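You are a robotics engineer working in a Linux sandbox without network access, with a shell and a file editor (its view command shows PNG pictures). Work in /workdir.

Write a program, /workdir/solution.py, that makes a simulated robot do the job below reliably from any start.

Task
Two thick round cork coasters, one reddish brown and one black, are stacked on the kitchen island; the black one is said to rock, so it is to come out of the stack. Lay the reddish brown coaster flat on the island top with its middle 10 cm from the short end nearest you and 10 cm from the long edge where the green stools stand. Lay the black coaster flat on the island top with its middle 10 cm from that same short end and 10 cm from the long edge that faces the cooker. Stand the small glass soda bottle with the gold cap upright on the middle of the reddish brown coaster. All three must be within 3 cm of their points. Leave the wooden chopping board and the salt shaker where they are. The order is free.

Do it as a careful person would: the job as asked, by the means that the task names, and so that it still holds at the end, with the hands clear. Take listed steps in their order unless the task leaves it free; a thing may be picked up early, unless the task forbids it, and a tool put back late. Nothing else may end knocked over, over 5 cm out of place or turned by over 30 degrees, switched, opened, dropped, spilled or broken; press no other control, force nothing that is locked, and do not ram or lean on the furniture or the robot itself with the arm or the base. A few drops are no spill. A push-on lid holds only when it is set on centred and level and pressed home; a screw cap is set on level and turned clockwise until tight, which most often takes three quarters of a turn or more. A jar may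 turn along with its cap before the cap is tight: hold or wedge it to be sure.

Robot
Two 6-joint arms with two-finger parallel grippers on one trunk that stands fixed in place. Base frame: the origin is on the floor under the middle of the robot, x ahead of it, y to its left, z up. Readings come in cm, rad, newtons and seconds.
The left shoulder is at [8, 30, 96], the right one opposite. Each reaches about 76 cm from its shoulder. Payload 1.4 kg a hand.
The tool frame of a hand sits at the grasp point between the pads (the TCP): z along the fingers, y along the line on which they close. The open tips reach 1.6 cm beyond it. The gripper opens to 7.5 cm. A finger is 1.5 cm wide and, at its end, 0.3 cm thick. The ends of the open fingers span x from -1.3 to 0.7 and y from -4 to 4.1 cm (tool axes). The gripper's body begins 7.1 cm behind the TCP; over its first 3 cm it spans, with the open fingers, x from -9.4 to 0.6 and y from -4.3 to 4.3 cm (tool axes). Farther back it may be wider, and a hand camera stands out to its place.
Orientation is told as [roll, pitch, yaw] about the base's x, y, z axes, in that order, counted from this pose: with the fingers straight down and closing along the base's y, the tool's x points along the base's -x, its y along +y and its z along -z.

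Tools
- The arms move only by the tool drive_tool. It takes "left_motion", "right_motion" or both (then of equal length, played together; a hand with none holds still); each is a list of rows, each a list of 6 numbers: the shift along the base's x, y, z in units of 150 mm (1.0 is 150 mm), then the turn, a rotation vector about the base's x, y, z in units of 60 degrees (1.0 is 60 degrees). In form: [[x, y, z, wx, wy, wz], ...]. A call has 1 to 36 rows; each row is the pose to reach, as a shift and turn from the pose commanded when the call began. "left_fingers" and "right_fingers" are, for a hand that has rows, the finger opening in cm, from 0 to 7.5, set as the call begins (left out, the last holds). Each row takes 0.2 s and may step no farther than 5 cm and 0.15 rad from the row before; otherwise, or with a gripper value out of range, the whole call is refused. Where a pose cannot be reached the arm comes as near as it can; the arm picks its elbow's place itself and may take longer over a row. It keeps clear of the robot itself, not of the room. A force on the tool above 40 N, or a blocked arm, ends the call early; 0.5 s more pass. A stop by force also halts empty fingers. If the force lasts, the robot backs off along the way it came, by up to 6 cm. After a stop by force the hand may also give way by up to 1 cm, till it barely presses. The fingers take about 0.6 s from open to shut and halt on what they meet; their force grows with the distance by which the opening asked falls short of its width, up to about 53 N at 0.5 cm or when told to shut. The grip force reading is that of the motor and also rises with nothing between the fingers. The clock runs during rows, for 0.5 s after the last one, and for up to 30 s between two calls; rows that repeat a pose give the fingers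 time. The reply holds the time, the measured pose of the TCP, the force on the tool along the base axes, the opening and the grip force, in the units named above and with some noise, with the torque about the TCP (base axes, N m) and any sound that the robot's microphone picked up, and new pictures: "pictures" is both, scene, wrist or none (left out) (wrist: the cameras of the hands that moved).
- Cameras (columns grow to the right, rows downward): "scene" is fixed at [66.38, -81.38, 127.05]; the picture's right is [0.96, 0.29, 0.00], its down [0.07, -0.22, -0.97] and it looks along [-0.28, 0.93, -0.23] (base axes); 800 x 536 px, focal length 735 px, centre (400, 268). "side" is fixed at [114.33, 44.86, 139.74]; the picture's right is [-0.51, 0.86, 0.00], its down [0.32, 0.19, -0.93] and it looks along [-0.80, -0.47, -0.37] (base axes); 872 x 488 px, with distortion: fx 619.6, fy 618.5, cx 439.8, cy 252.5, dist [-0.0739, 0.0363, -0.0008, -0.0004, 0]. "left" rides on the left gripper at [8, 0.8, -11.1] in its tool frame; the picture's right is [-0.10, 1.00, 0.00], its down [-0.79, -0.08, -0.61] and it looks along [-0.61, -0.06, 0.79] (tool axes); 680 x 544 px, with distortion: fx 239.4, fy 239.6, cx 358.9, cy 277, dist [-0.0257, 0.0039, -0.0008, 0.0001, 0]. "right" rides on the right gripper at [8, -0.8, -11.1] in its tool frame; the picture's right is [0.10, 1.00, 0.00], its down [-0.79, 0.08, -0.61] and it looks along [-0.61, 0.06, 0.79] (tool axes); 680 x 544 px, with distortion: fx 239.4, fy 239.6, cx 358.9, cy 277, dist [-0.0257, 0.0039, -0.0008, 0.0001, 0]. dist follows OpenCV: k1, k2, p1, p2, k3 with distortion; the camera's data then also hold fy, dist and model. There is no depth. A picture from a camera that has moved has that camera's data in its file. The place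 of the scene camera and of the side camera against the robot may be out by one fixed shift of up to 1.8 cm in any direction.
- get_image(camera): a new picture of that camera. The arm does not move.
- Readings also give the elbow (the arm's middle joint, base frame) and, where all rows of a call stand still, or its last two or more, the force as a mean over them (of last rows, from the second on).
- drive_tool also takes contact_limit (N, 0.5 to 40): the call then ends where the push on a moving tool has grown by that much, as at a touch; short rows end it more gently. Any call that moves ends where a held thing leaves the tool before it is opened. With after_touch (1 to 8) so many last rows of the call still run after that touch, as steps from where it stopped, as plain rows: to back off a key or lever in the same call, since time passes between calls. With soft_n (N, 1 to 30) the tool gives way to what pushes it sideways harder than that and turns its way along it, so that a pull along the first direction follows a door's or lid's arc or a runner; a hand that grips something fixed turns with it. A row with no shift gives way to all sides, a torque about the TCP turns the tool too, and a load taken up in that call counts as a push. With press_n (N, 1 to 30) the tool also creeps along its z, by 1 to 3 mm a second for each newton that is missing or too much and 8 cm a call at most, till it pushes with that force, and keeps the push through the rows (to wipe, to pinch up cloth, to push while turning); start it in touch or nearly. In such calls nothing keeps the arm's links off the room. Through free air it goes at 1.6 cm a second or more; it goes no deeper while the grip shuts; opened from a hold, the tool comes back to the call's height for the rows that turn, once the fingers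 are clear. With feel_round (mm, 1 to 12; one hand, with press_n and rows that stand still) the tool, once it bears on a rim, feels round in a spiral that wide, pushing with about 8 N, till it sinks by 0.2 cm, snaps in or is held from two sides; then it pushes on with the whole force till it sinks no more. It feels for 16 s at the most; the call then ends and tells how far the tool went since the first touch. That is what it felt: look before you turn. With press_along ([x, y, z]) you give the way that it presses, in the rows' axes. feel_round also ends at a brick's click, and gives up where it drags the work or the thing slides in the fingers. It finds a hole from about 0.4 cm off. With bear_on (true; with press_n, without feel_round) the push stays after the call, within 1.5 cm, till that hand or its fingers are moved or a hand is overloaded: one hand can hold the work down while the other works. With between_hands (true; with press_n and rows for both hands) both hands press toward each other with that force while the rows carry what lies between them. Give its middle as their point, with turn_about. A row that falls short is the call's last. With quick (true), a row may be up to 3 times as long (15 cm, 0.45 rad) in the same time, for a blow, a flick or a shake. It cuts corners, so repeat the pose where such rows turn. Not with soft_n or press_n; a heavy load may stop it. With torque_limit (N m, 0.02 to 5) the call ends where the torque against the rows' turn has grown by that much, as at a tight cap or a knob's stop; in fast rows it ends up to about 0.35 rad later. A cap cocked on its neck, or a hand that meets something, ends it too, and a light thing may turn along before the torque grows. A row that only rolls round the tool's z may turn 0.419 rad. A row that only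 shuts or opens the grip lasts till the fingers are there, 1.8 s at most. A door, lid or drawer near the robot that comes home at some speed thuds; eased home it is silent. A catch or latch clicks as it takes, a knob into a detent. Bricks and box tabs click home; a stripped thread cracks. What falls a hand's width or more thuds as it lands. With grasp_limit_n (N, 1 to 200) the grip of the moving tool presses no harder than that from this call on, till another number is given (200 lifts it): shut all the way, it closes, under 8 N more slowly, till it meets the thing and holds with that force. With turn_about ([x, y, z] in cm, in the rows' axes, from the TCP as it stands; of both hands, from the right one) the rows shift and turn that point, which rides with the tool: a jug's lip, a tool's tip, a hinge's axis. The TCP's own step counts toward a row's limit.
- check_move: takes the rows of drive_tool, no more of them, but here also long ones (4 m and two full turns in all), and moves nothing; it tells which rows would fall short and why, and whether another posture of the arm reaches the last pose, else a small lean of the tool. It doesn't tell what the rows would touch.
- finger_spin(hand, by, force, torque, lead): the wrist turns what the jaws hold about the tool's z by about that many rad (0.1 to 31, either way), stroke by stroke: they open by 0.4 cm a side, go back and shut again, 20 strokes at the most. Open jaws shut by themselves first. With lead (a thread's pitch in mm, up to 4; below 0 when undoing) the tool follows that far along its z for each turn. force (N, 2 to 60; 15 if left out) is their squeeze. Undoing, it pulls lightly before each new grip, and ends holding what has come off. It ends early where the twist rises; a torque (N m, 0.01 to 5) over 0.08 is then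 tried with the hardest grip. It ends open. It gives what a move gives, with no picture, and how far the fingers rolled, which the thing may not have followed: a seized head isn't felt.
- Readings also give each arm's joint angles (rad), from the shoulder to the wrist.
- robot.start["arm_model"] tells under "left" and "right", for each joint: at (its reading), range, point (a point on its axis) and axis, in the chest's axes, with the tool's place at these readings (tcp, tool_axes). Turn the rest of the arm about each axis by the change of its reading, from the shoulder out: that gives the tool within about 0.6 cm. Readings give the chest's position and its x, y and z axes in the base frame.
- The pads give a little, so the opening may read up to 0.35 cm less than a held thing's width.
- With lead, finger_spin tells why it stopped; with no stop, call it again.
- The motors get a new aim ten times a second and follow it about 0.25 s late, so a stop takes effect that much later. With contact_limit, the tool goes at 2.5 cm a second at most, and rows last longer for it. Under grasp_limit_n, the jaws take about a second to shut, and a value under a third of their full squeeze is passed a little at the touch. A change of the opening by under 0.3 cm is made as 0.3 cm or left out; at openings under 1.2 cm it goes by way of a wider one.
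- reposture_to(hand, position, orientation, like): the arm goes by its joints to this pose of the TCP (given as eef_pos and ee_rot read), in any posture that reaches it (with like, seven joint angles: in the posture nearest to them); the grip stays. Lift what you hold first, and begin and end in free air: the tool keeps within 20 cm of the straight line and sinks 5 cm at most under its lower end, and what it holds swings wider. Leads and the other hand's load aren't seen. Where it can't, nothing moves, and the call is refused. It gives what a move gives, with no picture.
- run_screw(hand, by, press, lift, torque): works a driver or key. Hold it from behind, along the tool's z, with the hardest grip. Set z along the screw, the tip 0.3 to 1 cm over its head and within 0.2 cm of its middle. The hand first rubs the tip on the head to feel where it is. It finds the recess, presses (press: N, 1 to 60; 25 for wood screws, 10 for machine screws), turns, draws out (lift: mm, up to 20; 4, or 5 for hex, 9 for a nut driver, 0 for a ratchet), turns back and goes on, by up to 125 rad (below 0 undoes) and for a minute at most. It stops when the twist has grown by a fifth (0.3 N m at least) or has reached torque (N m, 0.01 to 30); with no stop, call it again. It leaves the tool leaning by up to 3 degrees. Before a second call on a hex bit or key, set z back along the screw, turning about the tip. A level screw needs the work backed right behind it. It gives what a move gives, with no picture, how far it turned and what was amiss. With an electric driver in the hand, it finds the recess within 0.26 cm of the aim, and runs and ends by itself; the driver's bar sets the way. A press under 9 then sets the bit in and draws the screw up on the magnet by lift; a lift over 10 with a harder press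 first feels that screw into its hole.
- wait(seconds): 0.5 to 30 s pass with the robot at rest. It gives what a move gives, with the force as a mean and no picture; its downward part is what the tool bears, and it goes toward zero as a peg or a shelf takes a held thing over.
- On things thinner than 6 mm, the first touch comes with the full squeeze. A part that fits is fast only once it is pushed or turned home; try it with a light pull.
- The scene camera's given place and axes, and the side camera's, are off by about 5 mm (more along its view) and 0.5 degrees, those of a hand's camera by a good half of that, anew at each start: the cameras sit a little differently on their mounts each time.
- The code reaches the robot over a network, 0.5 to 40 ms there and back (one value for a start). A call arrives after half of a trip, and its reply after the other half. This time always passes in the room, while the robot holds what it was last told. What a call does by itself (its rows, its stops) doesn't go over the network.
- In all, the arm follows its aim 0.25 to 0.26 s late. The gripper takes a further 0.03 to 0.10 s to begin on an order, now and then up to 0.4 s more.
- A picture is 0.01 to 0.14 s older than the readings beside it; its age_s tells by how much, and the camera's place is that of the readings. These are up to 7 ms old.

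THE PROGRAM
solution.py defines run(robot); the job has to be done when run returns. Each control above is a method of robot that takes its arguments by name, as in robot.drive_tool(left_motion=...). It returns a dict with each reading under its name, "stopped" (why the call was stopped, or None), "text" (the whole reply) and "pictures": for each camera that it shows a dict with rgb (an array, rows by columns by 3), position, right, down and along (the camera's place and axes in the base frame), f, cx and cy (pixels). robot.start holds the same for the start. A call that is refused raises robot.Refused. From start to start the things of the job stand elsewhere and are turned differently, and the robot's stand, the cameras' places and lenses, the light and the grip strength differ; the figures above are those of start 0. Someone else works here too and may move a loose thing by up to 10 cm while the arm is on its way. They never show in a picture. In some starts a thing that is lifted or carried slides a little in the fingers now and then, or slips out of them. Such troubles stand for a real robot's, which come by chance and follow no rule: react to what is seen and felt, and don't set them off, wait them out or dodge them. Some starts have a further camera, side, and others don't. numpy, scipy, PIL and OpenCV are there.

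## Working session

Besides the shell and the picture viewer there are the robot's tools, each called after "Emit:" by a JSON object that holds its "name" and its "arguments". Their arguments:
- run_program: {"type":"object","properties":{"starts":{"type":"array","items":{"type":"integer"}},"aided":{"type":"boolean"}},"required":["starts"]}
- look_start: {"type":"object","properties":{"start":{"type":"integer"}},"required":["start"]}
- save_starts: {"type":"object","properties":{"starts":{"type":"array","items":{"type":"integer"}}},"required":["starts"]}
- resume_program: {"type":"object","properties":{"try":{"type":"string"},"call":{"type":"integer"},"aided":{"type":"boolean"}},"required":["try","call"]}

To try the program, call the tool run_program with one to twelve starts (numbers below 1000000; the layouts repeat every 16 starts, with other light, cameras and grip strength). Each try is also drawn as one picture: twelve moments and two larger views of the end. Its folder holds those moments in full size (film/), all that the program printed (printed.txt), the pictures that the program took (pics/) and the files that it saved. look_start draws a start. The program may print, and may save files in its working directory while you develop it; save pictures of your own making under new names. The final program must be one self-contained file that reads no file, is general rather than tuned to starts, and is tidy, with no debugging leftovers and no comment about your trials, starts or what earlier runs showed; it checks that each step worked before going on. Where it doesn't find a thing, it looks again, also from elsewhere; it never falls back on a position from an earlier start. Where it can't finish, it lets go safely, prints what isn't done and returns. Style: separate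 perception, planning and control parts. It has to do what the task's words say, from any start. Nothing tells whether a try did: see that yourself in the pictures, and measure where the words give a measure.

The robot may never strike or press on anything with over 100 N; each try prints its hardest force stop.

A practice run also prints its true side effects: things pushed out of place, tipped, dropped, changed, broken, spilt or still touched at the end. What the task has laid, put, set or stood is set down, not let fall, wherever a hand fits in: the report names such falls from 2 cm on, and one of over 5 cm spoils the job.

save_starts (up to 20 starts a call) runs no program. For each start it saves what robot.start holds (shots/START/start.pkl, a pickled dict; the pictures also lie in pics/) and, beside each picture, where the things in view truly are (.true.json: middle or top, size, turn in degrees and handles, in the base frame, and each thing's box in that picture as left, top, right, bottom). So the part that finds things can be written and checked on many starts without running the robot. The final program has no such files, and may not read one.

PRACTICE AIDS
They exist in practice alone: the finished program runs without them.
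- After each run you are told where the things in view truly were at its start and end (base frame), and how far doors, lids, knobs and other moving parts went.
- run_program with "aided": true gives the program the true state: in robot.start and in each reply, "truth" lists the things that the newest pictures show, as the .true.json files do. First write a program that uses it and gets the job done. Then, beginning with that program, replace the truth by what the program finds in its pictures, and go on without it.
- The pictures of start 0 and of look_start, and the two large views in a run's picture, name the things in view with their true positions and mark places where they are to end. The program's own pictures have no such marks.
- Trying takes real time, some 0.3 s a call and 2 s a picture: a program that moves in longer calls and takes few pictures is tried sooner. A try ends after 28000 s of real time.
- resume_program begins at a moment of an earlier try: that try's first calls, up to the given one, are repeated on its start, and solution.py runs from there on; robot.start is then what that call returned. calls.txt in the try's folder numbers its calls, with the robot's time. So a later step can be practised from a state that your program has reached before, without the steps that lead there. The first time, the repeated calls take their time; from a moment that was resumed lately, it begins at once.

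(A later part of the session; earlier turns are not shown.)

```bash
cd /workdir && sed -n 1,700p solution.py
```

```text
"""Unstack two coasters onto their places on the island and stand the bottle on the red one.

Perception fits the known shapes (island, board, coasters, bottle) to the edges in the pictures.
The same fit tells where a hand truly is, which its motor readings do only roughly.
Planning searches hands and approach directions for reachable, collision-free poses.
Control plays those poses, looks again before every contact and checks every step.

Lengths are in cm, angles in rad unless a name or a docstring says degrees.
"""
import functools
import itertools

import cv2
import numpy as np
from scipy.optimize import linprog
from scipy.spatial.transform import Rotation

# ----------------------------------------------------------------------------------------------
# The things and the task
# ----------------------------------------------------------------------------------------------
TABLE_Z = 90.0
ISLAND_LENGTH, ISLAND_WIDTH, ISLAND_SLAB = 126.0, 70.0, 2.8
BOARD_LENGTH, BOARD_WIDTH, BOARD_HEIGHT = 32.0, 24.0, 2.8
COASTER_RADIUS, COASTER_HEIGHT = 8.5, 2.4
BOTTLE_RADIUS, BOTTLE_HEIGHT = 2.7, 16.5
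BOTTLE_PROFILE = np.array([[0.6, 2.7], [7.0, 2.7], [8.0, 2.58], [12.8, 1.2], [15.5, 1.15]])  # height, radius
CAP_RADIUS, CAP_HEIGHT = 1.5, 0.7
SHAKER_RADIUS, SHAKER_HEIGHT = 2.05, 8.0
GOAL_INSET = 10.0

COASTERS = ("red", "black")
JOB_THINGS = (*COASTERS, "bottle")
RADIUS = {"red": COASTER_RADIUS, "black": COASTER_RADIUS, "bottle": BOTTLE_RADIUS}
NAMES = {"red": "the reddish brown coaster", "black": "the black coaster", "bottle": "the bottle", "board": "the board"}
HANDS = ("left", "right")
UP = np.array([0.0, 0.0, 1.0])


class Trouble(Exception):
    """A step did not work out."""


# ----------------------------------------------------------------------------------------------
# Geometry
# ----------------------------------------------------------------------------------------------
def turn_x(angle):
    c, s = np.cos(angle), np.sin(angle)
    return np.array([[1, 0, 0], [0, c, -s], [0, s, c]])


def turn_y(angle):
    c, s = np.cos(angle), np.sin(angle)
    return np.array([[c, 0, s], [0, 1, 0], [-s, 0, c]])


def turn_z(angle):
    c, s = np.cos(angle), np.sin(angle)
    return np.array([[c, -s, 0], [s, c, 0], [0, 0, 1]])


def turn_by(vector):
    return Rotation.from_rotvec(vector).as_matrix()


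def turn_vector(matrix):
    return Rotation.from_matrix(matrix).as_rotvec()


def unit(vectors):
    return vectors / np.maximum(np.linalg.norm(vectors, axis=-1, keepdims=True), 1e-9)


def heading(angle):
    return np.array([np.cos(angle), np.sin(angle), 0.0])


def bearing(vector):
    return np.arctan2(vector[1], vector[0])


def gap_xy(a, b):
    """The level distance between points."""
    way = np.subtract(a, b)
    return np.hypot(way[..., 0], way[..., 1])


def ring(radius, height, count):
    angles = np.arange(count) * 2 * np.pi / count
    return np.c_[radius * np.cos(angles), radius * np.sin(angles), np.full(count, height)]


def ramp(value, low, high):
    return np.clip((value - low) / (high - low), 0.0, 1.0)


class Pose:
    """A position and an orientation. a @ b composes; a.at(points) takes local points outward."""

    def __init__(self, pos=(0, 0, 0), rot=np.eye(3)):
        self.pos, self.rot = np.array(pos, float), np.array(rot, float)

    def at(self, points):
        return np.asarray(points) @ self.rot.T + self.pos

    def local(self, points):
        return (np.asarray(points) - self.pos) @ self.rot

    def __matmul__(self, other):
        return Pose(self.at(other.pos), self.rot @ other.rot)

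    def inverse(self):
        return Pose(-self.pos @ self.rot, self.rot.T)

    def shifted(self, shift):
        return Pose(self.pos + shift, self.rot)

    def stepped(self, step):
        """Shifted by step[:3] and turned about its own position by step[3:], both in outer axes."""
        return Pose(self.pos + step[:3], turn_by(step[3:]) @ self.rot)

    def step_to(self, other):
        return np.r_[other.pos - self.pos, turn_vector(other.rot @ self.rot.T)]

    def toward(self, other, share):
        return self.stepped(share * self.step_to(other))


# ----------------------------------------------------------------------------------------------
# The robot's build
# ----------------------------------------------------------------------------------------------
MIRROR = {"left": -1, "right": 1}
ARM_BASE = {"left": np.array([6.0, 30.0, 96.0]), "right": np.array([6.0, -30.0, 96.0])}
SHOULDER_OFFSET, UPPER_ARM, FOREARM, WRIST_LINK, ELBOW_BEND = 2.0, 26.4, 25.22, 7.4, 0.24
WRIST_TO_TCP = np.array([4.4, 0.0, 16.63])
JOINT_LOW = np.array([-2.583, -1.536, ELBOW_BEND, -1.536, 0.035, -2.059])
JOINT_HIGH = np.array([3.019, 2.059, 3.054, 1.536, 3.107, 2.059])
FINGERS_DOWN = np.diag([-1.0, 1.0, -1.0])
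FULL_OPEN, TIP_REACH = 7.5, 1.6
CAMERA_PLACE = np.array([8.0, 0.0, -11.1])
# One finger in tool axes, y counted outward from its pad: the blade, and the root that carries it.
FINGER_BLADE = np.array([[0.5, 0, 1.7], [-0.9, 0, 1.5], [0.5, 0.4, 1.6], [-0.7, 0.4, 1.6],
                         [0.4, 0, -4.7], [0.4, 2.8, -4.7], [-5.0, 0, -4.7], [-5.0, 2.8, -4.7]])
FINGER_ROOT = np.array(list(itertools.product((-9.4, 0.4), (0.0, 2.8), (-4.7, -7.1))))
GRIPPER_BODY = np.array(list(itertools.product((-9.4, 0.6), (-4.4, 4.4), (-5.8, -10.1))))


def read_pose(reading, hand):
    turn = Rotation.from_euler("xyz", reading[hand + "_ee_rot"]).as_matrix()
    return Pose(reading[hand + "_eef_pos"], turn @ FINGERS_DOWN)


def read_joints(reading, hand):
    return np.delete(reading[hand + "_joint angles"], 2)


def forward(hand, joints):
    """The tool's pose, and the places of shoulder, elbow, wrist pitch joint and wrist centre."""
    side = MIRROR[hand]
    swing = turn_z(side * joints[0])
    pitch = joints[1] + joints[2] + joints[3]
    slopes = np.array([np.pi / 2, joints[1], joints[1] + joints[2] - ELBOW_BEND, pitch])
    links = np.c_[np.sin(slopes), np.zeros(4), np.cos(slopes)]
    links *= np.array([SHOULDER_OFFSET, UPPER_ARM, FOREARM, WRIST_LINK])[:, None]
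    chain = ARM_BASE[hand] + np.cumsum(links, axis=0) @ swing.T
    rot = swing @ turn_y(pitch) @ turn_x(side * (joints[4] - np.pi / 2)) @ turn_z(side * joints[5])
    return Pose(chain[3] + rot @ WRIST_TO_TCP, rot), chain


def inverse(hand, pose):
    """Joint angles (elbow up) for a tool pose, or None where it is beyond the arm's length."""
    side = MIRROR[hand]
    wrist = pose.at(-WRIST_TO_TCP) - ARM_BASE[hand]
    swing = bearing(wrist)
    rot = turn_z(-swing) @ pose.rot
    pitch = (np.arctan2(rot[0, 2], rot[2, 2]) + np.pi / 2) % (2 * np.pi) - np.pi / 2
    out = np.hypot(wrist[0], wrist[1]) - SHOULDER_OFFSET - WRIST_LINK * np.sin(pitch)
    high = wrist[2] - WRIST_LINK * np.cos(pitch)
    cosine = (out ** 2 + high ** 2 - UPPER_ARM ** 2 - FOREARM ** 2) / (2 * UPPER_ARM * FOREARM)
    if abs(cosine) > 1:
        return None
    bend = np.arccos(cosine)
    shoulder = np.arctan2(out, high) - np.arctan2(FOREARM * np.sin(bend), UPPER_ARM + FOREARM * cosine)
    elbow = bend + ELBOW_BEND
    yaw, roll = -np.arcsin(np.clip(rot[1, 2], -1, 1)), np.arctan2(rot[1, 0], rot[1, 1])
    return np.array([side * swing, shoulder, elbow, pitch - shoulder - elbow, side * yaw + np.pi / 2, side * roll])


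def joint_room(joints):
    """How far the joints are from their nearest limit; negative where the posture is impossible."""
    return -1.0 if joints is None else min((joints - JOINT_LOW).min(), (JOINT_HIGH - joints).min())


def pointing(azimuth, dip, roll=0):
    """Fingers along an azimuth, dip degrees below level, rolled by degrees (0: camera underneath)."""
    return turn_z(azimuth) @ turn_y(np.radians(90 + dip)) @ turn_z(np.radians(roll))


def gripper_parts(opening):
    """Corners of the gripper's convex parts, in tool axes."""
    pad = np.array([0, opening / 2, 0])
    return [GRIPPER_BODY] + [(part + pad) * [1, side, 1] for part in (FINGER_BLADE, FINGER_ROOT) for side in (1, -1)]


@functools.cache
def gripper_points(opening):
    """Points all over the gripper: its parts' corners and the middles between them."""
    return np.array([(a + b) / 2 for part in gripper_parts(opening)
                     for a, b in itertools.combinations_with_replacement(part, 2)])


def arm_rods(tool, chain):
    """The arm's links, wrist motors and camera stalk as (start, end, radius)."""
    shoulder, elbow, pitch_joint, wrist = chain
    crest = unit(np.cross(wrist - pitch_joint, np.cross(UP, tool.at(-WRIST_TO_TCP) - shoulder)))
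    return [(shoulder, elbow, 4.0), (elbow, pitch_joint, 3.6), (pitch_joint, wrist, 3.4),
            (wrist, wrist + 6 * crest, 3.2), (wrist, tool.at([-4.4, 0, -10]), 3.2),
            (tool.at([-2, 0, -12]), tool.at(CAMERA_PLACE + [0.8, 0, -1]), 1.6)]


# ----------------------------------------------------------------------------------------------
# Perception: shapes
# ----------------------------------------------------------------------------------------------
class Prism:
    """An upright slab with a rounded-rectangle footprint, centred on its origin; also a cylinder."""

    def __init__(self, length, width, corner, low, high, spacing):
        self.core, self.corner, self.low, self.high = np.array([length, width]) / 2 - corner, corner, low, high
        points, normals = [], []
        signs = [(1, 1), (-1, 1), (-1, -1), (1, -1)]
        for quarter, sign in enumerate(signs):
            centre, following = self.core * sign, self.core * signs[(quarter + 1) % 4]
            count = max(1, round(corner * np.pi / 2 / spacing))
            for angle in (quarter + (np.arange(count) + 0.5) / count) * np.pi / 2:
                normals.append(heading(angle))
                points.append(np.r_[centre, 0] + corner * normals[-1])
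            count = round(np.linalg.norm(following - centre) / spacing)
            for share in (np.arange(count) + 0.5) / max(count, 1):
                normals.append(heading((quarter + 1) * np.pi / 2))
                points.append(np.r_[centre + share * (following - centre), 0] + corner * normals[-1])
        self.ring, self.normals = np.array(points), np.array(normals)

    def edges(self, eye):
        """Visible edge points, their directions, their outward directions, and which lie on the silhouette."""
        facing = np.einsum("ij,ij->i", eye - self.ring, self.normals) > 0
        parts = []
        for level, sign in ((self.high, 1), (self.low, -1)):
            face_seen = sign * (eye[2] - level) > 0
            keep = facing | face_seen
            parts.append((self.ring[keep] + level * UP, np.cross(UP, self.normals[keep]),
                          self.normals[keep] + sign * UP, facing[keep] != face_seen))
        if not self.core.any():
            spread = np.arccos(min(1.0, self.corner / max(np.hypot(eye[0], eye[1]), 1e-6)))
            levels = np.linspace(self.low, self.high, 6)[1:-1, None]
            for sign in (1, -1):
                normal = heading(bearing(eye) + sign * spread)
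                parts.append((self.corner * normal + levels * UP, np.tile(UP, (4, 1)), np.tile(normal, (4, 1)),
                              np.ones(4, bool)))
        return [np.concatenate(column) for column in zip(*parts)]

    def footprint_gap(self, points):
        """Signed distance of points from the footprint's outline."""
        beyond = np.abs(points[..., :2]) - self.core
        return np.linalg.norm(np.maximum(beyond, 0), axis=-1) + np.minimum(beyond.max(axis=-1), 0) - self.corner

    def gap(self, points):
        """Signed distance of points from the solid."""
        side = self.footprint_gap(points)
        face = np.maximum(self.low - points[..., 2], points[..., 2] - self.high)
        return np.hypot(np.maximum(side, 0), np.maximum(face, 0)) + np.minimum(np.maximum(side, face), 0)


class BottleGlass:
    """The bottle's glass, a solid of revolution standing on its origin."""

    def edges(self, eye):
        levels = np.arange(BOTTLE_PROFILE[0, 0], BOTTLE_PROFILE[-1, 0], 0.5)
        radii = np.interp(levels, *BOTTLE_PROFILE.T)
        slopes = np.gradient(radii, levels)
        cosine = (radii + slopes * (eye[2] - levels)) / max(np.hypot(eye[0], eye[1]), 1e-6)
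        keep = np.abs(cosine) < 0.8
        angles = bearing(eye) + np.concatenate([np.arccos(cosine[keep]), -np.arccos(cosine[keep])])
        levels, radii, slopes = (np.tile(column[keep], 2)[:, None] for column in (levels, radii, slopes))
        normals = np.c_[np.cos(angles), np.sin(angles), np.zeros(len(angles))]
        return radii * normals + levels * UP, unit(slopes * normals + UP), normals, np.ones(len(angles), bool)

    def gap(self, points):
        side = np.linalg.norm(points[..., :2], axis=-1) - np.interp(points[..., 2], *BOTTLE_PROFILE.T)
        face = np.maximum(-points[..., 2], points[..., 2] - BOTTLE_HEIGHT)
        return np.hypot(np.maximum(side, 0), np.maximum(face, 0)) + np.minimum(np.maximum(side, face), 0)


class FingerOutline:
    """The outline of the fully open fingers as a hand's own camera sees it, in tool axes."""
    LINES = np.array([[[0.37, 4.21, 1.39], [0.37, 4.60, -0.79]], [[0.37, 4.77, -1.23], [0.07, 6.54, -4.69]],
                      [[-0.90, 3.75, 1.29], [-3.66, 3.75, -2.97]]])

    def edges(self, eye):
        parts = []
        for (start, end), outward in zip(self.LINES, (1, 1, -1)):
            for side in (1, -1):
                points = np.linspace(start, end, round(np.linalg.norm(end - start) / 0.3)) * [1, side, 1]
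                parts.append((points, np.tile(unit(points[-1] - points[0]), (len(points), 1)),
                              np.tile([0.0, side * outward, 0.0], (len(points), 1)), np.ones(len(points), bool)))
        return [np.concatenate(column) for column in zip(*parts)]


def cylinder(radius, low, high, spacing):
    return Prism(2 * radius, 2 * radius, radius, low, high, spacing)


COASTER_SHAPE = cylinder(COASTER_RADIUS - 0.08, 0, COASTER_HEIGHT, 0.5)
# For each kind of thing: its parts as (shape, material). A thing's origin is the middle of its underside,
# the island's that of its top. The outlines allow for how rounded edges look in a picture.
PARTS = {
    "island": [(Prism(ISLAND_LENGTH + 1.0, ISLAND_WIDTH + 0.6, 0.3, -ISLAND_SLAB, 0.15, 1.0), "wood")],
    "board": [(Prism(BOARD_LENGTH - 0.5, BOARD_WIDTH - 0.5, 1.5, 0, BOARD_HEIGHT, 0.7), "board")],
    "red": [(COASTER_SHAPE, "red")],
    "black": [(COASTER_SHAPE, "black")],
    "bottle": [(BottleGlass(), "glass"),
               (cylinder(CAP_RADIUS, BOTTLE_HEIGHT - CAP_HEIGHT, BOTTLE_HEIGHT, 0.3), "gold")],
    "shaker": [(cylinder(SHAKER_RADIUS, 0, SHAKER_HEIGHT, 0.7), "glass")],
    "fingers": [(FingerOutline(), "finger")],
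}


class Body:
    """Something whose pose is estimated: the estimate, and what was expected before looking."""

    def __init__(self, kind, pose):
        self.kind, self.pose = kind, pose
        self.expect()

    def expect(self, shift=0.0, rise=0.0, tilt=0.0, spin=0.0, pivot=None):
        """Take the estimate as expected, uncertain by so many cm and degrees; all zero holds it fixed."""
< truncated lines 335-423 >
... picture as covered by the robot within the hull of these corners, widened by a radius."""
        pixels, depth = self.project(corners)
        ahead = depth > max(radius, 1.0)
        if ahead.sum() < 2 or np.abs(pixels[ahead]).max() > 3000:
            return
        pixels, depth = pixels[ahead], depth[ahead]
        rim = pixels[:, None] + ring(1, 0, 8)[:, :2] * (radius * self.focal[0] / depth + 3)[:, None, None]
        cover = np.zeros(self.robot_depth.shape, np.uint8)
        cv2.fillConvexPoly(cover, cv2.convexHull(rim.reshape(-1, 2).astype(np.int32)), 1)
        self.robot_depth[cover > 0] = np.minimum(self.robot_depth[cover > 0], depth.min() - radius)

    def shows(self, pixels, depth):
        """Which of these projected points are in the picture and not behind the robot."""
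        size = np.array(self.robot_depth.shape[::-1])
        inside = (depth > 3) & (pixels > 3).all(axis=-1) & (pixels < size - 4).all(axis=-1)
        column, row = np.moveaxis(np.clip(pixels, 0, size - 1).astype(int), -1, 0)
        return inside & (depth < self.robot_depth[row, column])

    def colours(self, pixels):
        """Interpolated colours at a two-dimensional array of pixels."""
        return cv2.remap(self.colour, pixels.astype(np.float32), None, cv2.INTER_LINEAR,
                         borderMode=cv2.BORDER_REPLICATE)

    def sample(self, points):
        """The colours at a two-dimensional array of points, and which of the points the picture shows."""
        pixels, depth = self.project(points)
        return self.colours(pixels), self.shows(pixels, depth)


# ----------------------------------------------------------------------------------------------
# Perception: fitting shapes to edges
# ----------------------------------------------------------------------------------------------
EDGE_NOISE = {"wood": 1.5, "board": 3.0, "red": 1.0, "black": 1.2, "glass": 1.5, "gold": 1.0, "finger": 1.0}  # px
SAMPLE_SPACING = 5.0  # px


class Contour:
    """Points on the visible edges of one part of a body in one view, with the picture's edges near them."""

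    def __init__(self, view, body, shape, material, others, reach):
        self.view, self.body, self.material = view, body, material
        eye = view.camera.pos
        points, along, outward, silhouette = shape.edges(body.pose.local(eye))
        world = body.pose.at(points)
        pixels, depth = view.project(world)
        keep = view.shows(pixels, depth)
        for other in others:
            if keep.any():
                keep[keep] = ~hidden_by(other, world[keep], eye)
        travelled = np.cumsum(np.r_[0, np.linalg.norm(np.diff(pixels, axis=0), axis=1)])
        keep &= np.diff(np.r_[-1, travelled // (SAMPLE_SPACING / (2 if material == "gold" else 1))]) > 0
        self.points, self.pixels, self.silhouette = points[keep], pixels[keep], silhouette[keep]
        self.offsets = np.arange(-reach, reach + 1.0)
        if len(self.points):
            tangent, out = (view.project(body.pose.at(self.points + 0.05 * way[keep]))[0] - self.pixels
                            for way in (along, outward))
            normals = unit(tangent)[:, ::-1] * [1, -1]
            self.normals = normals * np.where(np.einsum("ij,ij->i", normals, out) < 0, -1, 1)[:, None]
            self.strength = self.measure(depth[keep])

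    def measure(self, depth):
        """Edge strength (0 to 1) for each point at each offset along its normal."""
        pad = 4
        offsets = np.arange(self.offsets[0] - pad, self.offsets[-1] + pad + 1)
        line = self.pixels[:, None] + offsets[None, :, None] * self.normals[:, None]
        across = self.normals[:, None, ::-1] * [1, -1]
        colour = np.mean([self.view.colours(line + shift * across) for shift in (-2, -1, 0, 1, 2)], axis=0)

        def at(shift):
            return colour[:, pad + shift:colour.shape[1] - pad + shift]

        contrast = np.linalg.norm((at(1) + 0.5 * at(2) - at(-1) - 0.5 * at(-2)) / 1.5 * [1, 2.5, 2], axis=-1)
        band = (1, 2) if self.material == "gold" else (2, 3, 4)
        inner, outer = (likeness(self.material, np.mean([at(sign * k) for k in band], axis=0)) for sign in (-1, 1))
        if self.material in ("red", "black", "gold"):
            fitting = np.where(self.silhouette[:, None], inner * (1 - 0.7 * outer), 0.6 * inner * outer)
        else:
            fitting = (0.15 + 0.85 * inner) * np.where(self.silhouette[:, None], 1.0, 0.15 + 0.85 * outer)
        seen = self.view.shows(line[:, pad:-pad], depth[:, None])
        return contrast / (contrast + 0.12) * fitting * seen

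    def position(self):
        """Where the points lie along their normals with the present estimates, in px."""
        pixels = self.view.project(self.body.pose.at(self.points))[0]
        return np.einsum("ij,ij->i", pixels - self.pixels, self.normals)

    def slopes(self, columns, count):
        """How position() changes with the free pose axes, each in units of its spread."""
        world = self.body.pose.at(self.points)
        here = self.view.project(world)[0]
        pull = np.stack([np.einsum("ij,ij->i", self.view.project(world + 0.01 * axis)[0] - here, self.normals)
                         for axis in np.eye(3)], axis=1) / 0.01
        slopes = np.zeros((len(world), count))
        for body, sign in ((self.body, 1), (self.view.carrier, -1)):
            if body in columns:
                slopes[:, columns[body]] = sign * np.c_[pull, np.cross(world - body.pos, pull)] @ body.spread
        return slopes

    def nearest_edges(self, width):
        """For each point the offset and the strength of the best edge within about `width` px of it."""
        strength = self.strength
        peaks = (strength[:, 1:-1] >= strength[:, :-2]) & (strength[:, 1:-1] > strength[:, 2:])
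        closeness = np.exp(-0.5 * ((self.offsets[1:-1] - self.position()[:, None]) / width) ** 2)
        best = np.argmax(strength[:, 1:-1] * peaks * closeness, axis=1)
        rows = np.arange(len(best))
        before, top, after = (strength[rows, best + k] for k in range(3))
        fine = np.clip(0.5 * (after - before) / np.maximum(2 * top - before - after, 1e-6), -0.5, 0.5)
        return self.offsets[best + 1] + fine, top * peaks[rows, best]


def hidden_by(body, points, eye):
    """Which points a body hides from the eye."""
    rays = eye - points
    lengths = np.linalg.norm(rays, axis=1, keepdims=True)
    nearest = np.einsum("ij,ij->i", body.pos - points, rays / lengths)[:, None]
    steps = np.clip(nearest + np.linspace(-20, 20, 41), 0.6, lengths)
    return body.gap(points[:, None] + steps[..., None] * (rays / lengths)[:, None]).min(axis=1) < 0.1


class Fit:
    """Adjusts the free poses of bodies and cameras until the bodies' edges lie on the pictures' edges."""

    def __init__(self, views, bodies, others=()):
        self.views, self.bodies = views, bodies
        self.solids = [body for body in dict.fromkeys([*bodies, *others]) if body.kind not in ("island", "fingers")]
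        self.columns, self.count = {}, 0
        for body in bodies + [view.carrier for view in views]:
            size = body.spread.shape[1]
            if size and body not in self.columns:
                self.columns[body] = slice(self.count, self.count + size)
                self.count += size
        self.contours, self.normal = [], np.eye(self.count)

    def trace(self, reach):
        self.contours = []
        for view, body in itertools.product(self.views, self.bodies):
            others = [other for other in self.solids if other is not body]
            for shape, material in PARTS[body.kind]:
                contour = Contour(view, body, shape, material, others, reach)
                if len(contour.points) > 2:
                    self.contours.append(contour)

    def surprise(self):
        return np.concatenate([body.surprise() for body in self.columns])

    def apply(self, step):
        for body, columns in self.columns.items():
            body.pose = body.pose.stepped(body.spread @ step[columns])

    def search(self, reach):
        """A wide random search that narrows round after round; it gets past edges that merely lie nearer."""
        self.trace(reach)
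        if not self.contours:
            return self
        slopes = np.concatenate([contour.slopes(self.columns, self.count) for contour in self.contours])
        strength = np.concatenate([c.strength / EDGE_NOISE[c.material] for c in self.contours]).astype(np.float32)
        rows, start = np.arange(len(strength)), self.surprise()
        random = np.random.default_rng(0)
        mean, scatter = -start, np.eye(self.count)
        for blur in np.geomspace(reach / 7, 1.0, 14):
            size = 2 * int(blur / 2) + 1
            table = cv2.GaussianBlur(cv2.dilate(strength, np.ones((1, size))), (0, 1), blur * 0.6)
            trials = random.multivariate_normal(mean, scatter, 700, method="cholesky")
            places = np.clip(np.rint(trials @ slopes.T).astype(int) + reach, 0, 2 * reach)
            scores = table[rows, places].sum(axis=1) - 0.5 * ((trials + start) ** 2).sum(axis=1)
            best = trials[np.argsort(-scores)[:60]]
            mean = best.mean(axis=0)
            scatter = 0.85 * np.atleast_2d(np.cov(best.T)) + 0.25 * scatter
        self.apply(mean)
        return self

    def refine(self, widths=(4.0, 2.5, 1.5)):
        """Robust least squares on the nearest edges."""
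        for width in widths:
            self.trace(int(2.5 * width) + 2)
            for _ in range(3 if self.count else 0):
                self.normal, gradient = np.eye(self.count), -self.surprise()
                for contour in self.contours:
                    target, strength = contour.nearest_edges(width)
                    miss = target - contour.position()
                    weight = strength / (1 + (miss / width) ** 2) ** 2 / EDGE_NOISE[contour.material] ** 2
                    slopes = contour.slopes(self.columns, self.count)
                    self.normal += slopes.T @ (slopes * weight[:, None])
                    gradient += slopes.T @ (weight * miss)
                self.apply(np.linalg.solve(self.normal, gradient))
        return self

    def doubt(self, body):
        """The covariance left in a body's pose. Neighbouring edge points err together, so each counts in part."""
        identity = np.eye(self.count)
        columns = self.columns[body]
        left = np.linalg.inv(identity + (self.normal - identity) / 10)[columns, columns]
        return body.spread @ left @ body.spread.T

    def evidence(self, body=None, view=None):
        """The summed clearness (0 to 1 each) of the edges under the points that always show, and their number."""
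        total, count = 0.0, 0
        for contour in self.contours:
            if body in (None, contour.body) and view in (None, contour.view):
                target, strength = contour.nearest_edges(1.5)
                clearness = ramp(strength, 0.2, 0.6) * np.exp(-0.5 * ((target - contour.position()) / 1.5) ** 2)
                telling = contour.silhouette | (contour.body.kind == "island")
                total, count = total + clearness[telling].sum(), count + telling.sum()
        return total, count

    def match(self, body=None, view=None):
        total, count = self.evidence(body, view)
        return total / max(count, 8)


# ----------------------------------------------------------------------------------------------
# Perception: first guesses, from anywhere on the island
# ----------------------------------------------------------------------------------------------
def coaster_template(material):
    return [(np.r_[ring(3.5, 1.6, 6), ring(7.2, 1.2, 14)], material, 1.0), (ring(11, 1.2, 14), material, -0.7)]


def board_outline(inset):
    return Prism(BOARD_LENGTH - 2 * inset, BOARD_WIDTH - 2 * inset, 2.0, 0, 0, 4.0).ring + BOARD_HEIGHT / 2 * UP


# For each kind of thing: points, the material expected there, and the weight of seeing it.
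TEMPLATES = {
    "red": coaster_template("red"),
    "black": coaster_template("black"),
    "board": [(np.r_[board_outline(2), board_outline(6)], "laden timber", 1.0), (board_outline(-3), "timber", -1.0)],
    "bottle": [(ring(0.7, 16.4, 6), "gold", 1.0), (np.r_[ring(3.5, 16.1, 6), ring(0.5, 13.5, 2)], "gold", -1.0),
               (np.r_[ring(1.5, 2.5, 4), ring(1.5, 5.5, 4)], "green", 1.0), (ring(5.5, 4, 8), "green", -0.7)],
    "shaker": [(np.r_[ring(1, 1.5, 4), ring(1, 4, 4)], "white", 1.0), (ring(5, 3, 10), "white", -1.0)],
}


def best_apart(places, scores, count, distance):
    """The indices of the best-scoring places that lie some distance apart."""
    chosen = []
    for index in np.argsort(-np.asarray(scores))[:600]:
        if len(chosen) < count and all(gap_xy(places[index], places[other]) > distance for other in chosen):
            chosen.append(index)
    return chosen


def island_guesses(view):
    """Island poses whose near end and long edges lie on borders of wood in this view."""
    along, across = np.arange(15.0, 115.0), np.arange(-90.0, 90.0)
    grid = np.stack(np.meshgrid(along, across, TABLE_Z, indexing="ij"), axis=-1)[:, :, 0]
    half, length = round(ISLAND_WIDTH / 2), 50
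    poses, scores = [], []
    for yaw in np.radians(np.arange(-60, 61, 2.5)):
        colour, shown = view.sample(grid @ turn_z(yaw).T)
        wood = likeness("wood", colour)

        def border(axis, inward):
            inner, outer = (np.roll(colour, -way, axis) for way in (inward, -inward))
            contrast = np.linalg.norm((inner - outer) * [1, 2.5, 2], axis=-1)
            clear = np.roll(wood * shown, -2 * inward, axis) * np.roll(shown, inward, axis)
            return (ramp(contrast, 0.1, 0.4) * clear).astype(np.float32)

        end = cv2.blur(border(0, 1), (2 * half, 1))
        sides = np.roll(border(1, 1), half, 1) + np.roll(border(1, -1), -half, 1)
        sides = cv2.blur(cv2.dilate(sides, np.ones((1, 3))), (1, length), anchor=(0, 0))
        score = (np.sqrt(np.maximum(end, 0)) * np.sqrt(np.maximum(sides, 0)))[2:length, half:-half]
        row, column = np.unravel_index(np.argmax(score), score.shape)
        poses.append(Pose(turn_z(yaw) @ (grid[row + 2, column + half] + [ISLAND_LENGTH / 2, 0, 0]), turn_z(yaw)))
        scores.append(score.max())
    return [poses[index] for index in best_apart([pose.pos for pose in poses], scores, 2, 8.0)]


def resemblance(kind, views, places, rot):
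    """For each place, how well the views' colours suit a thing there, summed over the views."""
    score = np.zeros(len(places))
    for view, (points, material, weight) in itertools.product(views, TEMPLATES[kind]):
        colour, shown = view.sample(places[:, None] + points @ rot.T)
        score += weight * (likeness(material, colour) * shown).mean(axis=1)
    return score


def support_height(places, supports):
    """The height of the highest top under each place."""
```

```bash
cd /workdir && sed -n 333,425p solution.py
```

```text
    def expect(self, shift=0.0, rise=0.0, tilt=0.0, spin=0.0, pivot=None):
        """Take the estimate as expected, uncertain by so many cm and degrees; all zero holds it fixed."""
        sizes = np.r_[shift, shift, rise, np.radians([tilt, tilt, spin])]
        self.expected, self.spread = self.pose, np.diag(sizes)[:, sizes > 0]
        if pivot is not None:
            self.spread[:3] += np.cross(self.spread[3:].T, self.pos - pivot).T
        return self

    @property
    def pos(self):
        return self.pose.pos

    @property
    def tilt(self):
        return np.degrees(np.arccos(np.clip(self.pose.rot[2, 2], -1, 1)))

    @property
    def shape(self):
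        return PARTS[self.kind][0][0]

    def gap(self, points):
        return self.shape.gap(self.pose.local(points))

    def surprise(self):
        """The estimate's departure from the expected pose in units of the spread, for the free axes."""
        return np.linalg.pinv(self.spread) @ self.expected.step_to(self.pose)


# ----------------------------------------------------------------------------------------------
# Perception: pictures
# ----------------------------------------------------------------------------------------------
def likeness(material, colour):
    """How much colours (log brightness, log red/green, log green/blue) look like a material, 0 to 1."""
    light, red, yellow = np.moveaxis(colour, -1, 0)
    if material == "red":
        return ramp(red - 0.7 * yellow, 0.17, 0.30)
    if material == "black":
        return ramp(red + 0.5 * yellow, 0.27, 0.14) * ramp(red, -0.2, -0.1) * ramp(light, 5.0, 4.6)
    if material == "finger":
        return ramp(np.abs(red) + np.abs(yellow), 0.4, 0.25)
    if material == "gold":
        return ramp(yellow - 0.4 * red, 0.17, 0.4) * ramp(red, 0.1, 0.25)
    if material == "board":
        return ramp(yellow, 0.12, 0.3) * ramp(red, 0.1, 0.2) * ramp(red - 0.7 * yellow, 0.25, 0.15)
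    if material == "timber":
        return ramp(yellow, 0.2, 0.55) * ramp(red - 0.7 * yellow, 0.25, 0.15)
    if material == "laden timber":
        return np.max([likeness(part, colour) for part in ("timber", *COASTERS)], axis=0)
    if material == "wood":
        return ramp(red, 0.03, 0.1) * ramp(red, 0.5, 0.38) * ramp(yellow, 0.55, 0.38) * ramp(light, 3.5, 3.9)
    if material == "green":
        return ramp(red, 0.02, -0.05) * ramp(yellow, 0.0, 0.06)
    if material == "white":
        return ramp(np.abs(red) + np.abs(yellow), 0.25, 0.12) * ramp(light, 4.3, 4.8)
    return np.ones_like(light)


def picture_pose(picture):
    return Pose(picture["position"], np.array([picture["right"], picture["down"], picture["along"]]).T)


class View:
    """One picture. Its camera sits at `mount` on `carrier`, a Body: a hand's tool, or a fixed camera itself."""

    def __init__(self, picture, carrier, mount):
        self.carrier, self.mount = carrier, mount
        self.focal = np.array([picture["f"], picture.get("fy", picture["f"])])
        self.centre = np.array([picture["cx"], picture["cy"]]) - 0.5
        self.distortion = np.asarray(picture.get("dist", np.zeros(5)), float)
        log = np.log(cv2.GaussianBlur(picture["rgb"].astype(np.float32), (0, 0), 0.6) + 16)
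        self.colour = np.dstack([log.mean(axis=2), log[..., 0] - log[..., 1], log[..., 1] - log[..., 2]])
        self.robot_depth = np.full(log.shape[:2], np.inf, np.float32)

    @property
    def camera(self):
        return self.carrier.pose @ self.mount

    def project(self, points):
        """Pixels and depths of points."""
        local = self.camera.local(points)
        depth = local[..., 2]
        x, y = (np.clip(local[..., axis] / np.maximum(depth, 0.1), -3, 3) for axis in (0, 1))
        k1, k2, p1, p2, k3 = self.distortion
        r2 = x * x + y * y
        scale = 1 + r2 * (k1 + r2 * (k2 + r2 * k3))
        bent = np.stack([x * scale + 2 * p1 * x * y + p2 * (r2 + 2 * x * x),
                         y * scale + p1 * (r2 + 2 * y * y) + 2 * p2 * x * y], axis=-1)
        return bent * self.focal + self.centre, depth

    def mask(self, corners, radius=0.0):
        """Mark the picture as covered by the robot within the hull of these corners, widened by a radius."""
        pixels, depth = self.project(corners)
        ahead = depth > max(radius, 1.0)
```

```bash
cd /workdir && sed -n 700,1130p solution.py
```

```text
    """The height of the highest top under each place."""
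    height = np.full(np.shape(places)[:-1], TABLE_Z)
    for body in supports:
        over = body.shape.footprint_gap(body.pose.local(places)) < 0
        height = np.where(over, np.maximum(height, body.pos[2] + body.shape.high), height)
    return height


def resting_pose(place, supports):
    """How a coaster rests over a place: level, or leaning where it is over the edge of a support."""
    underside = np.concatenate([ring(radius, 0, 24) for radius in np.linspace(1, COASTER_RADIUS - 0.6, 8)])
    heights = support_height(place + underside, supports)
    plane = linprog([0, 0, 1], -(underside + UP), -heights, bounds=(None, None)).x
    return Pose([*place[:2], plane[2]], turn_by([np.arctan(plane[1]), -np.arctan(plane[0]), 0]))


def island_places(island, spacing, inset=0.0):
    """A grid over the nearer part of the island's top."""
    along = np.arange(inset, 85, spacing) - ISLAND_LENGTH / 2
    across = np.arange(inset, ISLAND_WIDTH - inset + 0.1, spacing) - ISLAND_WIDTH / 2
    return island.pose.at(np.stack(np.meshgrid(along, across, 0), axis=-1).reshape(-1, 3))


def thing_guesses(kind, views, island, supports, rises=(0.0,)):
    """Poses on the island where the views show the thing's colours."""
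    spacing, yaws = (2.5, np.radians(np.arange(0, 180, 15))) if kind == "board" else (1.0, [0.0])
    places = island_places(island, spacing)
    places[:, 2] = support_height(places, supports)
    places = np.concatenate([places + rise * UP for rise in rises])
    guesses = []
    for yaw in yaws:
        rot = island.pose.rot @ turn_z(yaw)
        scores = resemblance(kind, views, places, rot)
        guesses += [(scores[index], Pose(places[index], rot)) for index in best_apart(places, scores, 4, 5.0)]
    return [pose for _, pose in sorted(guesses, key=lambda guess: -guess[0])[:8]]


def stool_side(views, island):
    """+1 where the green stools stand at the island's left long edge, -1 where at its right one."""
    along, out = np.meshgrid(np.arange(5.0, 70.0) - ISLAND_LENGTH / 2, np.arange(1.0, 8.0) + ISLAND_WIDTH / 2)
    green = {1: 0.0, -1: 0.0}
    for view, side in itertools.product(views, green):
        points = np.dstack([along, side * out, np.full(out.shape, -2.0)])
        eye = island.pose.local(view.camera.pos)
        on_floor = eye + (points - eye) * (eye[2] + TABLE_Z) / (eye[2] + 2.0)
        past_cabinet = side * on_floor[..., 1] > ISLAND_WIDTH / 2
        colour, shown = view.sample(island.pose.at(points))
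        green[side] += (likeness("green", colour) * shown * past_cabinet).sum()
    return max(green, key=green.get)


# ----------------------------------------------------------------------------------------------
# Perception: what is believed about the hands and the things
# ----------------------------------------------------------------------------------------------
class ArmError:
    """A Kalman filter for how an arm differs from its readings: joint zeros, base shift and turn, tool shift."""
    INITIAL = np.r_[np.radians([0.5, 0.5, 0.9, 3.5, 1.8, 2.2]), 1.1, 0.5, 0.2, np.radians([0.2, 0.8, 0.3]), [0.25] * 3]
    DRIFT = np.r_[np.radians([0.15, 0.2, 0.25, 0.4, 0.3, 0.3]), np.zeros(6), [0.2] * 3]

    def __init__(self, hand):
        self.hand = hand
        self.state, self.covariance = np.zeros(15), np.diag(self.INITIAL ** 2)
        self.last_joints = np.zeros(6)

    def frames(self, state):
        """The turn and shift of the whole arm, and the shift of its tool."""
        base = Pose(ARM_BASE[self.hand])
        return base.stepped(state[6:12]) @ base.inverse(), Pose(state[12:])

    def locate(self, joints, state=None):
        """The true tool pose and arm chain at these joint readings."""
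        state = self.state if state is None else state
        outer, inner = self.frames(state)
        tool, chain = forward(self.hand, joints + state[:6])
        return outer @ tool @ inner, outer.at(chain)

    def joints_for(self, pose):
        """The joint readings at which the tool truly has this pose, or None."""
        outer, inner = self.frames(self.state)
        joints = inverse(self.hand, outer.inverse() @ pose @ inner.inverse())
        return None if joints is None else joints - self.state[:6]

    def slopes(self, joints):
        here = self.locate(joints)[0]
        steps = [here.step_to(self.locate(joints, self.state + 1e-4 * axis)[0]) for axis in np.eye(15)]
        return np.array(steps).T / 1e-4

    def expect(self, joints):
        """The tool as a Body to be fitted. The farther the arm has gone since the last look, the less is known."""
        travel = min(1.0, 0.15 + np.abs(joints - self.last_joints).sum() / 2)
        self.covariance += travel * np.diag(self.DRIFT ** 2)
        self.last_joints = joints
        slopes = self.slopes(joints)
        tool = Body(self.hand, self.locate(joints)[0])
        tool.spread = np.linalg.cholesky(slopes @ self.covariance @ slopes.T)
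        return tool

    def learn(self, pose, doubt):
        """Take in the fitted pose of the tool last expected, and the covariance that the fit left."""
        for _ in range(2):
            slopes = self.slopes(self.last_joints)
            expected = slopes @ self.covariance @ slopes.T
            gain = self.covariance @ slopes.T @ np.linalg.inv(expected)
            self.state = self.state + gain @ self.locate(self.last_joints)[0].step_to(pose)
        kept = np.eye(15) - gain @ slopes
        self.covariance = kept @ self.covariance @ kept.T + gain @ doubt @ gain.T


GOOD_MATCH = {"island": 0.6, "board": 0.3, "red": 0.35, "black": 0.25, "bottle": 0.5, "shaker": 0.35}
# What each thing may stand on; in this order they are searched for.
SUPPORTS = {"board": (), "red": ("board", "black"), "black": ("board",), "bottle": ("board", "black", "red"),
            "shaker": ()}
CLEAR_MATCH, FINE_MATCH = 0.55, 0.85


class Eyes:
    """Takes pictures and keeps from them the poses of the things and the errors of the arms."""

    def __init__(self, robot):
        self.robot, self.reading = robot, robot.start
        self.errors = {hand: ArmError(hand) for hand in HANDS}
        pictures = robot.start["pictures"]
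        self.fixed = {name: picture_pose(pictures[name]) for name in pictures if name not in HANDS}
        self.cameras = (*HANDS, *self.fixed)
        self.mounts = {}
        self.things = {}
        self.held = {}  # for a thing in a hand: the point at which it is held
        self.stool_side = 1
        self.spare_surveys = 3

    def missing(self):
        return [kind for kind in ("board", *JOB_THINGS) if kind not in self.things]

    def photograph(self, names):
        self.reading = self.robot.wait(seconds=0.5)
        views = []
        for name in names:
            picture = self.robot.get_image(camera=name)["pictures"][name]
            if name in self.fixed:
                view = View(picture, Body(name, self.fixed[name]).expect(0.15, 0.15, 0.1, 0.1), Pose())
            else:
                if name not in self.mounts:
                    self.mounts[name] = self.measure_mount(picture, read_pose(self.reading, name))
                view = View(picture, self.errors[name].expect(read_joints(self.reading, name)), self.mounts[name])
            self.mask_robot(view)
            views.append(view)
        return views

    @staticmethod
    def measure_mount(picture, tool):
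        """Where a hand's camera sits on its tool, from the outline of the open fingers."""
        camera = Body("camera", tool.inverse() @ picture_pose(picture)).expect(0.3, 0.3, 0.3, 0.3)
        fit = Fit([View(picture, camera, Pose())], [Body("fingers", Pose())]).search(24).refine()
        return camera.pose if fit.match() > 0.3 else camera.expected

    def mask_robot(self, view):
        for hand in HANDS:
            tool, chain = self.errors[hand].locate(read_joints(self.reading, hand))
            for part in gripper_parts(self.reading[hand + "_width"]):
                view.mask(tool.at(part))
            for start, end, radius in arm_rods(tool, chain) if view.carrier.kind != hand else ():
                view.mask(np.array([start, end]), radius + 0.8)

    def learn_arms(self, fit):
        for view in fit.views:
            if view.carrier.kind in HANDS and fit.match(view=view) > 0.25:
                self.errors[view.carrier.kind].learn(view.carrier.pose, fit.doubt(view.carrier))

    @staticmethod
    def align(view, bodies):
        """Find a camera's pose against fixed bodies, from several beginnings where it is much in doubt."""
        carrier, random = view.carrier, np.random.default_rng(0)
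        expected, options = carrier.expected, []
        doubtful = np.abs(carrier.spread[3:]).max() > np.radians(1) or np.abs(carrier.spread[:3]).max() > 1
        for attempt in range(10 if doubtful else 1):
            carrier.pose = expected.stepped(carrier.spread @ random.normal(0, 1.2, 6) * (attempt > 0))
            carrier.expected = carrier.pose
            fit = Fit([view], [body.expect() for body in bodies]).search(40 if doubtful else 20).search(12)
            carrier.expected = expected
            fit.refine()
            options.append((fit.evidence()[0] - (fit.surprise() ** 2).sum(), carrier.pose))
            if fit.match() > FINE_MATCH:
                break
        carrier.pose = max(options, key=lambda option: option[0])[1]

    def find_island(self, views):
        """Try the guesses of all views, and keep the one that suits the hands' pictures best."""
        hand_views = [view for view in views if view.carrier.kind in HANDS]
        options = []
        for pose in [pose for view in views for pose in island_guesses(view)]:
            if any(gap_xy(pose.pos, island.pos) < 3 and match > FINE_MATCH for _, match, island, _ in options):
                continue
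            island = Body("island", pose)
            for promising in (0.5, 0.65, 1.0):  # another round for a guess that is promising, but not yet fine
                for view in hand_views:
                    self.align(view, [island])
                fit = Fit(hand_views, [island.expect(5.0, 0, 0, 5.0)]).refine((8.0, 4.0, 2.5, 1.5))
                if not promising < fit.match() < FINE_MATCH:
                    break
            merit = fit.evidence()[0] * fit.match() - 2 * (fit.surprise() ** 2).sum()
            match = min(fit.match(view=view) for view in hand_views)
            options.append((merit, match, island, [view.carrier.pose for view in hand_views]))
        _, match, island, poses = max(options, key=lambda option: option[0])
        if match > GOOD_MATCH["island"]:
            for view, pose in zip(hand_views, poses):
                view.carrier.pose = pose
            self.things["island"] = island.expect()
            self.stool_side = stool_side(hand_views, island)
        return "island" in self.things

    def supports(self, kind):
        return [self.things[other] for other in SUPPORTS[kind] if other in self.things]

    def rest(self, body):
        """Put the estimate level on what is under it, if it lies nearly so."""
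        height = support_height(body.pos, self.supports(body.kind))
        if abs(body.pos[2] - height) < 1.0 and body.tilt < 5:
            body.pose = Pose([*body.pos[:2], height], turn_z(bearing(body.pose.rot[:, 0])))

    def fit_alone(self, body, views, reach):
        """Fit one body while the cameras and all else stay as they are."""
        spreads = [view.carrier.spread for view in views]
        for view in views:
            view.carrier.spread = np.zeros((6, 0))
        others = [other for other in self.things.values() if other.kind != body.kind]
        fit = Fit(views, [body], others).search(reach).search(10).refine()
        for view, spread in zip(views, spreads):
            view.carrier.spread = spread
        return fit

    def find(self, kind, views):
        """Search the island for a thing; it is forgotten where it isn't found."""
        former = self.things.pop(kind, None)
        rises = (0.0, COASTER_HEIGHT) if kind == "red" else (0.0,)
        guesses = thing_guesses(kind, views, self.things["island"], self.supports(kind), rises)
        if kind == "black" and "red" in self.things and self.things["red"].pos[2] > TABLE_Z + 1.5:
            guesses.append(self.things["red"].pose.shifted(-COASTER_HEIGHT * UP))
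        bodies = [Body(kind, pose) for pose in guesses + ([former.pose] if former else [])]
        if kind in COASTERS:
            resting = [Body(kind, resting_pose(body.pos, self.supports(kind))) for body in bodies]
            bodies += [body for body in resting if body.tilt > 3]
        options = []
        for body in bodies:
            body.expect(2.0, 0.5 * (kind in COASTERS), 4.0 * (body.tilt > 3), 8.0 * (kind == "board"))
            fit = self.fit_alone(body, views, 24)
            colours = resemblance(kind, views, body.pos[None], body.pose.rot)[0] / len(views)
            within = any(other.gap(body.pos + 1.2 * UP) < 0.2 for other in self.things.values())
            if fit.match() + 0.3 * colours > GOOD_MATCH[kind] and not within:
                options.append((np.sqrt(fit.evidence()[0]) * (fit.match() + 0.5 * colours), body))
        if options:
            self.things[kind] = max(options, key=lambda option: option[0])[1]
            self.rest(self.things[kind])

    def loosen(self, body, times=1.0):
        """Expect a thing where it was: give or take a little, or as it may give in the fingers that hold it."""
        if body.kind not in self.held:
            return body.expect(0.3 * times, 0, 0, 0.5 * times * (body.kind == "board"))
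        shift, rise = (0.15, 0.5) if body.kind == "bottle" else (0.5, 0.15)
        return body.expect(shift * times, rise * times, 2.0 * np.sqrt(times), pivot=self.held[body.kind])

    def polish(self, views, play=1.0):
        """Fit cameras and things together."""
        for kind, body in self.things.items():
            if kind != "island":
                self.loosen(body, play)
        return Fit(views, list(self.things.values())).refine()

    def settle(self, views):
        """Fit cameras, things and the island itself together, all of them loosely."""
        self.things["island"].expect(3.0, 0, 0, 3.0)
        fit = self.polish(views, play=6.0)
        self.things["island"].expect()
        for kind in set(JOB_THINGS) & set(self.things):
            self.rest(self.things[kind])
        return fit

    def survey(self):
        """Find what isn't known yet, with all cameras; the first time, that includes the cameras' own errors."""
        if "island" in self.things:
            self.look(*self.cameras)
            return
        views = self.photograph(self.cameras)
        hand_views, fixed_views = views[:len(HANDS)], views[len(HANDS):]
        if not self.find_island(views):
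            return
        for kind in ("board", "red", "black"):
            self.find(kind, hand_views)
        self.settle(hand_views)
        for view in fixed_views:
            view.carrier.expect(1.3, 1.3, 0.5, 0.5)
            self.align(view, self.things.values())
        fit = self.settle(views)
        for kind in SUPPORTS:
            if kind not in self.things or fit.match(self.things[kind]) < CLEAR_MATCH:
                self.find(kind, views)
        if self.missing() and self.spare_surveys:
            # The cameras may be wrongly aligned, which would mislead all later looks.
            self.spare_surveys -= 1
            self.things.clear()
            return
        self.learn_arms(self.settle(views))
        self.fixed = {view.carrier.kind: view.carrier.pose for view in fixed_views}

    def follow(self, views):
        """Align the cameras and follow the things. Tells for each thing in view how well it matches."""
        for view in views:
            self.align(view, [body for body in self.things.values() if body.kind not in self.held])
        matches = {kind: 0.0 for kind in SUPPORTS if kind not in self.things}
        for kind in (kind for kind in ("board", *JOB_THINGS) if kind in self.things):
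            body = self.things[kind]
            former, options = body.pose, []
            for times, reach, handicap in ((1, 10, 0.0), (5, 30, 0.08)):
                body.pose = former
                total, count = self.fit_alone(self.loosen(body, times), views, reach).evidence()
                options.append((total / max(count, 12) - handicap, count, body.pose))
                if options[-1][0] > CLEAR_MATCH:
                    break
            match, count, pose = max(options, key=lambda option: option[0])
            body.pose = pose if match >= GOOD_MATCH[kind] else former
            if count >= 12 and kind not in self.held:
                matches[kind] = match
        return matches

    def look(self, *cameras):
        """Bring all estimates up to date; what is missed is searched for with all cameras."""
        views = self.photograph(cameras)
        matches = self.follow(views)
        if any(matches.get(kind, 1) < GOOD_MATCH[kind] for kind in JOB_THINGS) and len(views) < len(self.cameras):
            views += self.photograph([name for name in self.cameras if name not in cameras])
            matches = self.follow(views)
        if len(views) == len(self.cameras):
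            for kind in SUPPORTS:
                if matches.get(kind, 1) < CLEAR_MATCH:
                    self.find(kind, views)
        self.learn_arms(self.polish(views))


# ----------------------------------------------------------------------------------------------
# Planning: room to move
# ----------------------------------------------------------------------------------------------
CABINET = Prism(ISLAND_LENGTH, ISLAND_WIDTH, 0.3, -TABLE_Z, 0, 10.0)
STOOLS = Prism(ISLAND_LENGTH - 16, 24, 8.0, -TABLE_Z, 0.5, 10.0)
ROBOT_BEAM = Prism(20, 80, 1.0, 80, 89.5, 10.0)
ROBOT_POLE = (np.array([0.0, 0.0, 90.0]), np.array([0.0, 0.0, 170.0]), 4.0)
EXTRA_ROOM = {"bottle": 1.5, "shaker": 1.5}
LOAD_POINTS = {"bottle": np.r_[ring(BOTTLE_RADIUS, 0, 10), ring(BOTTLE_RADIUS, 7, 8), ring(CAP_RADIUS, 16, 3)]}
LOAD_POINTS["red"] = LOAD_POINTS["black"] = np.r_[ring(COASTER_RADIUS, 0, 24), ring(5, 0, 8), ring(0, 0, 1),
                                                  ring(COASTER_RADIUS, COASTER_HEIGHT, 24)]
MIN_JOINT_ROOM = 0.05
HIGHEST_CARRY = 10.0


def rod_gap(points, start, end, radius):
    share = np.clip((points - start) @ (end - start) / ((end - start) @ (end - start)), 0, 1)
    return np.linalg.norm(points - start - share[:, None] * (end - start), axis=1) - radius


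class Room:
    """The space as one arm has it: what it can reach, and how near it comes to anything."""

    def __init__(self, eyes, hand):
        self.hand, self.error, self.supports = hand, eyes.errors[hand], eyes.supports
        self.solids = {"beam": (ROBOT_BEAM, Pose())}
        for kind, body in eyes.things.items():
            self.solids[kind] = (CABINET if kind == "island" else body.shape, body.pose)
        if "island" in eyes.things:
            stool_edge = Pose([0, eyes.stool_side * ISLAND_WIDTH / 2, 0])
            self.solids["stools"] = (STOOLS, eyes.things["island"].pose @ stool_edge)
        other = HANDS[1 - HANDS.index(hand)]
        tool, chain = eyes.errors[other].locate(read_joints(eyes.reading, other))
        self.rods = arm_rods(tool, chain) + [(tool.at([-4.4, 0, -8]), tool.at([-1, 0, -3]), 8.0), ROBOT_POLE]
        self.rods = [(start, end, radius + 2.0) for start, end, radius in self.rods]

    def gap(self, points, ignore=(), wary=True):
        """The distance of each point from the nearest obstacle; if wary, things that tip easily count as wider."""
        gaps = [shape.gap(pose.local(points)) - wary * EXTRA_ROOM.get(kind, 0)
                for kind, (shape, pose) in self.solids.items() if kind not in ignore]
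        return np.min(gaps + [rod_gap(points, *rod) for rod in self.rods], axis=0)

    def clearance(self, joints, opening, ignore=()):
        """How near gripper and arm come to an obstacle; the fingers may come near the things to ignore."""
        tool, chain = self.error.locate(joints)
        fingers = tool.at(gripper_points(round(opening, 1)))
        rods = arm_rods(tool, chain)[1:]
        points = np.concatenate([np.linspace(start, end, 6) for start, end, _ in rods])
        radii = np.repeat([radius for _, _, radius in rods], 6)
        own_base = rod_gap(points[12:], ARM_BASE[self.hand] - 8 * UP, chain[0], 4.5) - radii[12:]
        return min(self.gap(fingers, ignore).min(), (self.gap(points, ignore) - radii).min(), own_base.min())

    def ease(self, poses):
        """The least joint room over these tool poses."""
        return min(joint_room(self.error.joints_for(pose)) for pose in poses)

    def least_clearance(self, poses, opening, ignore=()):
        return min(self.clearance(self.error.joints_for(pose), opening, ignore) for pose in poses)

    def route(self, start, goal, opening):
        """Joint waypoints from start to goal that keep clear: direct, or over one or two waypoints."""
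        start_room, goal_room = (min(3.0, self.clearance(end, opening)) - 0.3 for end in (start, goal))

        def clear(points):
            legs = [np.linspace(a, b, int(np.abs(a - b).max() / 0.05) + 2) for a, b in zip(points, points[1:])]
            path = np.concatenate(legs)
            for joints in path[np.argsort(np.arange(len(path)) % 6, kind="stable")]:
                from_start, from_goal = np.abs(joints - start).max(), np.abs(joints - goal).max()
                if self.clearance(joints, opening) < min(2.7, start_room + 4 * from_start, goal_room + 4 * from_goal):
                    return False
            return True

        def raised(joints, height):
            lifted = self.error.joints_for(self.error.locate(joints)[0].shifted(height * UP))
            return joints if lifted is None else np.clip(lifted, JOINT_LOW, JOINT_HIGH)

        random = np.random.default_rng(0)
        detours = [[]] + [[raised(start, a), raised(goal, b)] for a, b in itertools.product((0, 6, 12, 20), repeat=2)]
        for size in np.linspace(0.2, 0.8, 150):
            middle = (start + goal) / 2 + random.normal(0, size, 6) * [0.7, 0.7, 0.7, 1, 0.6, 0.6]
            middle = np.clip(middle, JOINT_LOW + 0.1, JOINT_HIGH - 0.1)
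            detours.append([raised(start, random.choice([0, 8])), middle, raised(goal, random.choice([0, 8]))])
        for detour in detours:
            if clear([start, *detour, goal]):
                return [*detour, goal]
        raise Trouble(f"the {self.hand} arm has no free way")

    def way_out(self, tool, opening):
        """Two poses that take the hand back and then up, as clear of everything as can be."""
        back, options = -heading(bearing(tool.rot[:, 2])), []
        for retreat, rise in itertools.product((0, 3, 6), (0, 3, 7)):
            corner = tool.shifted(retreat * back + 0.3 * UP)
            end = corner.shifted(rise * UP)
            way = [a.toward(b, share) for a, b in ((tool, corner), (corner, end)) for share in (0.2, 0.4, 0.7, 1.0)]
```

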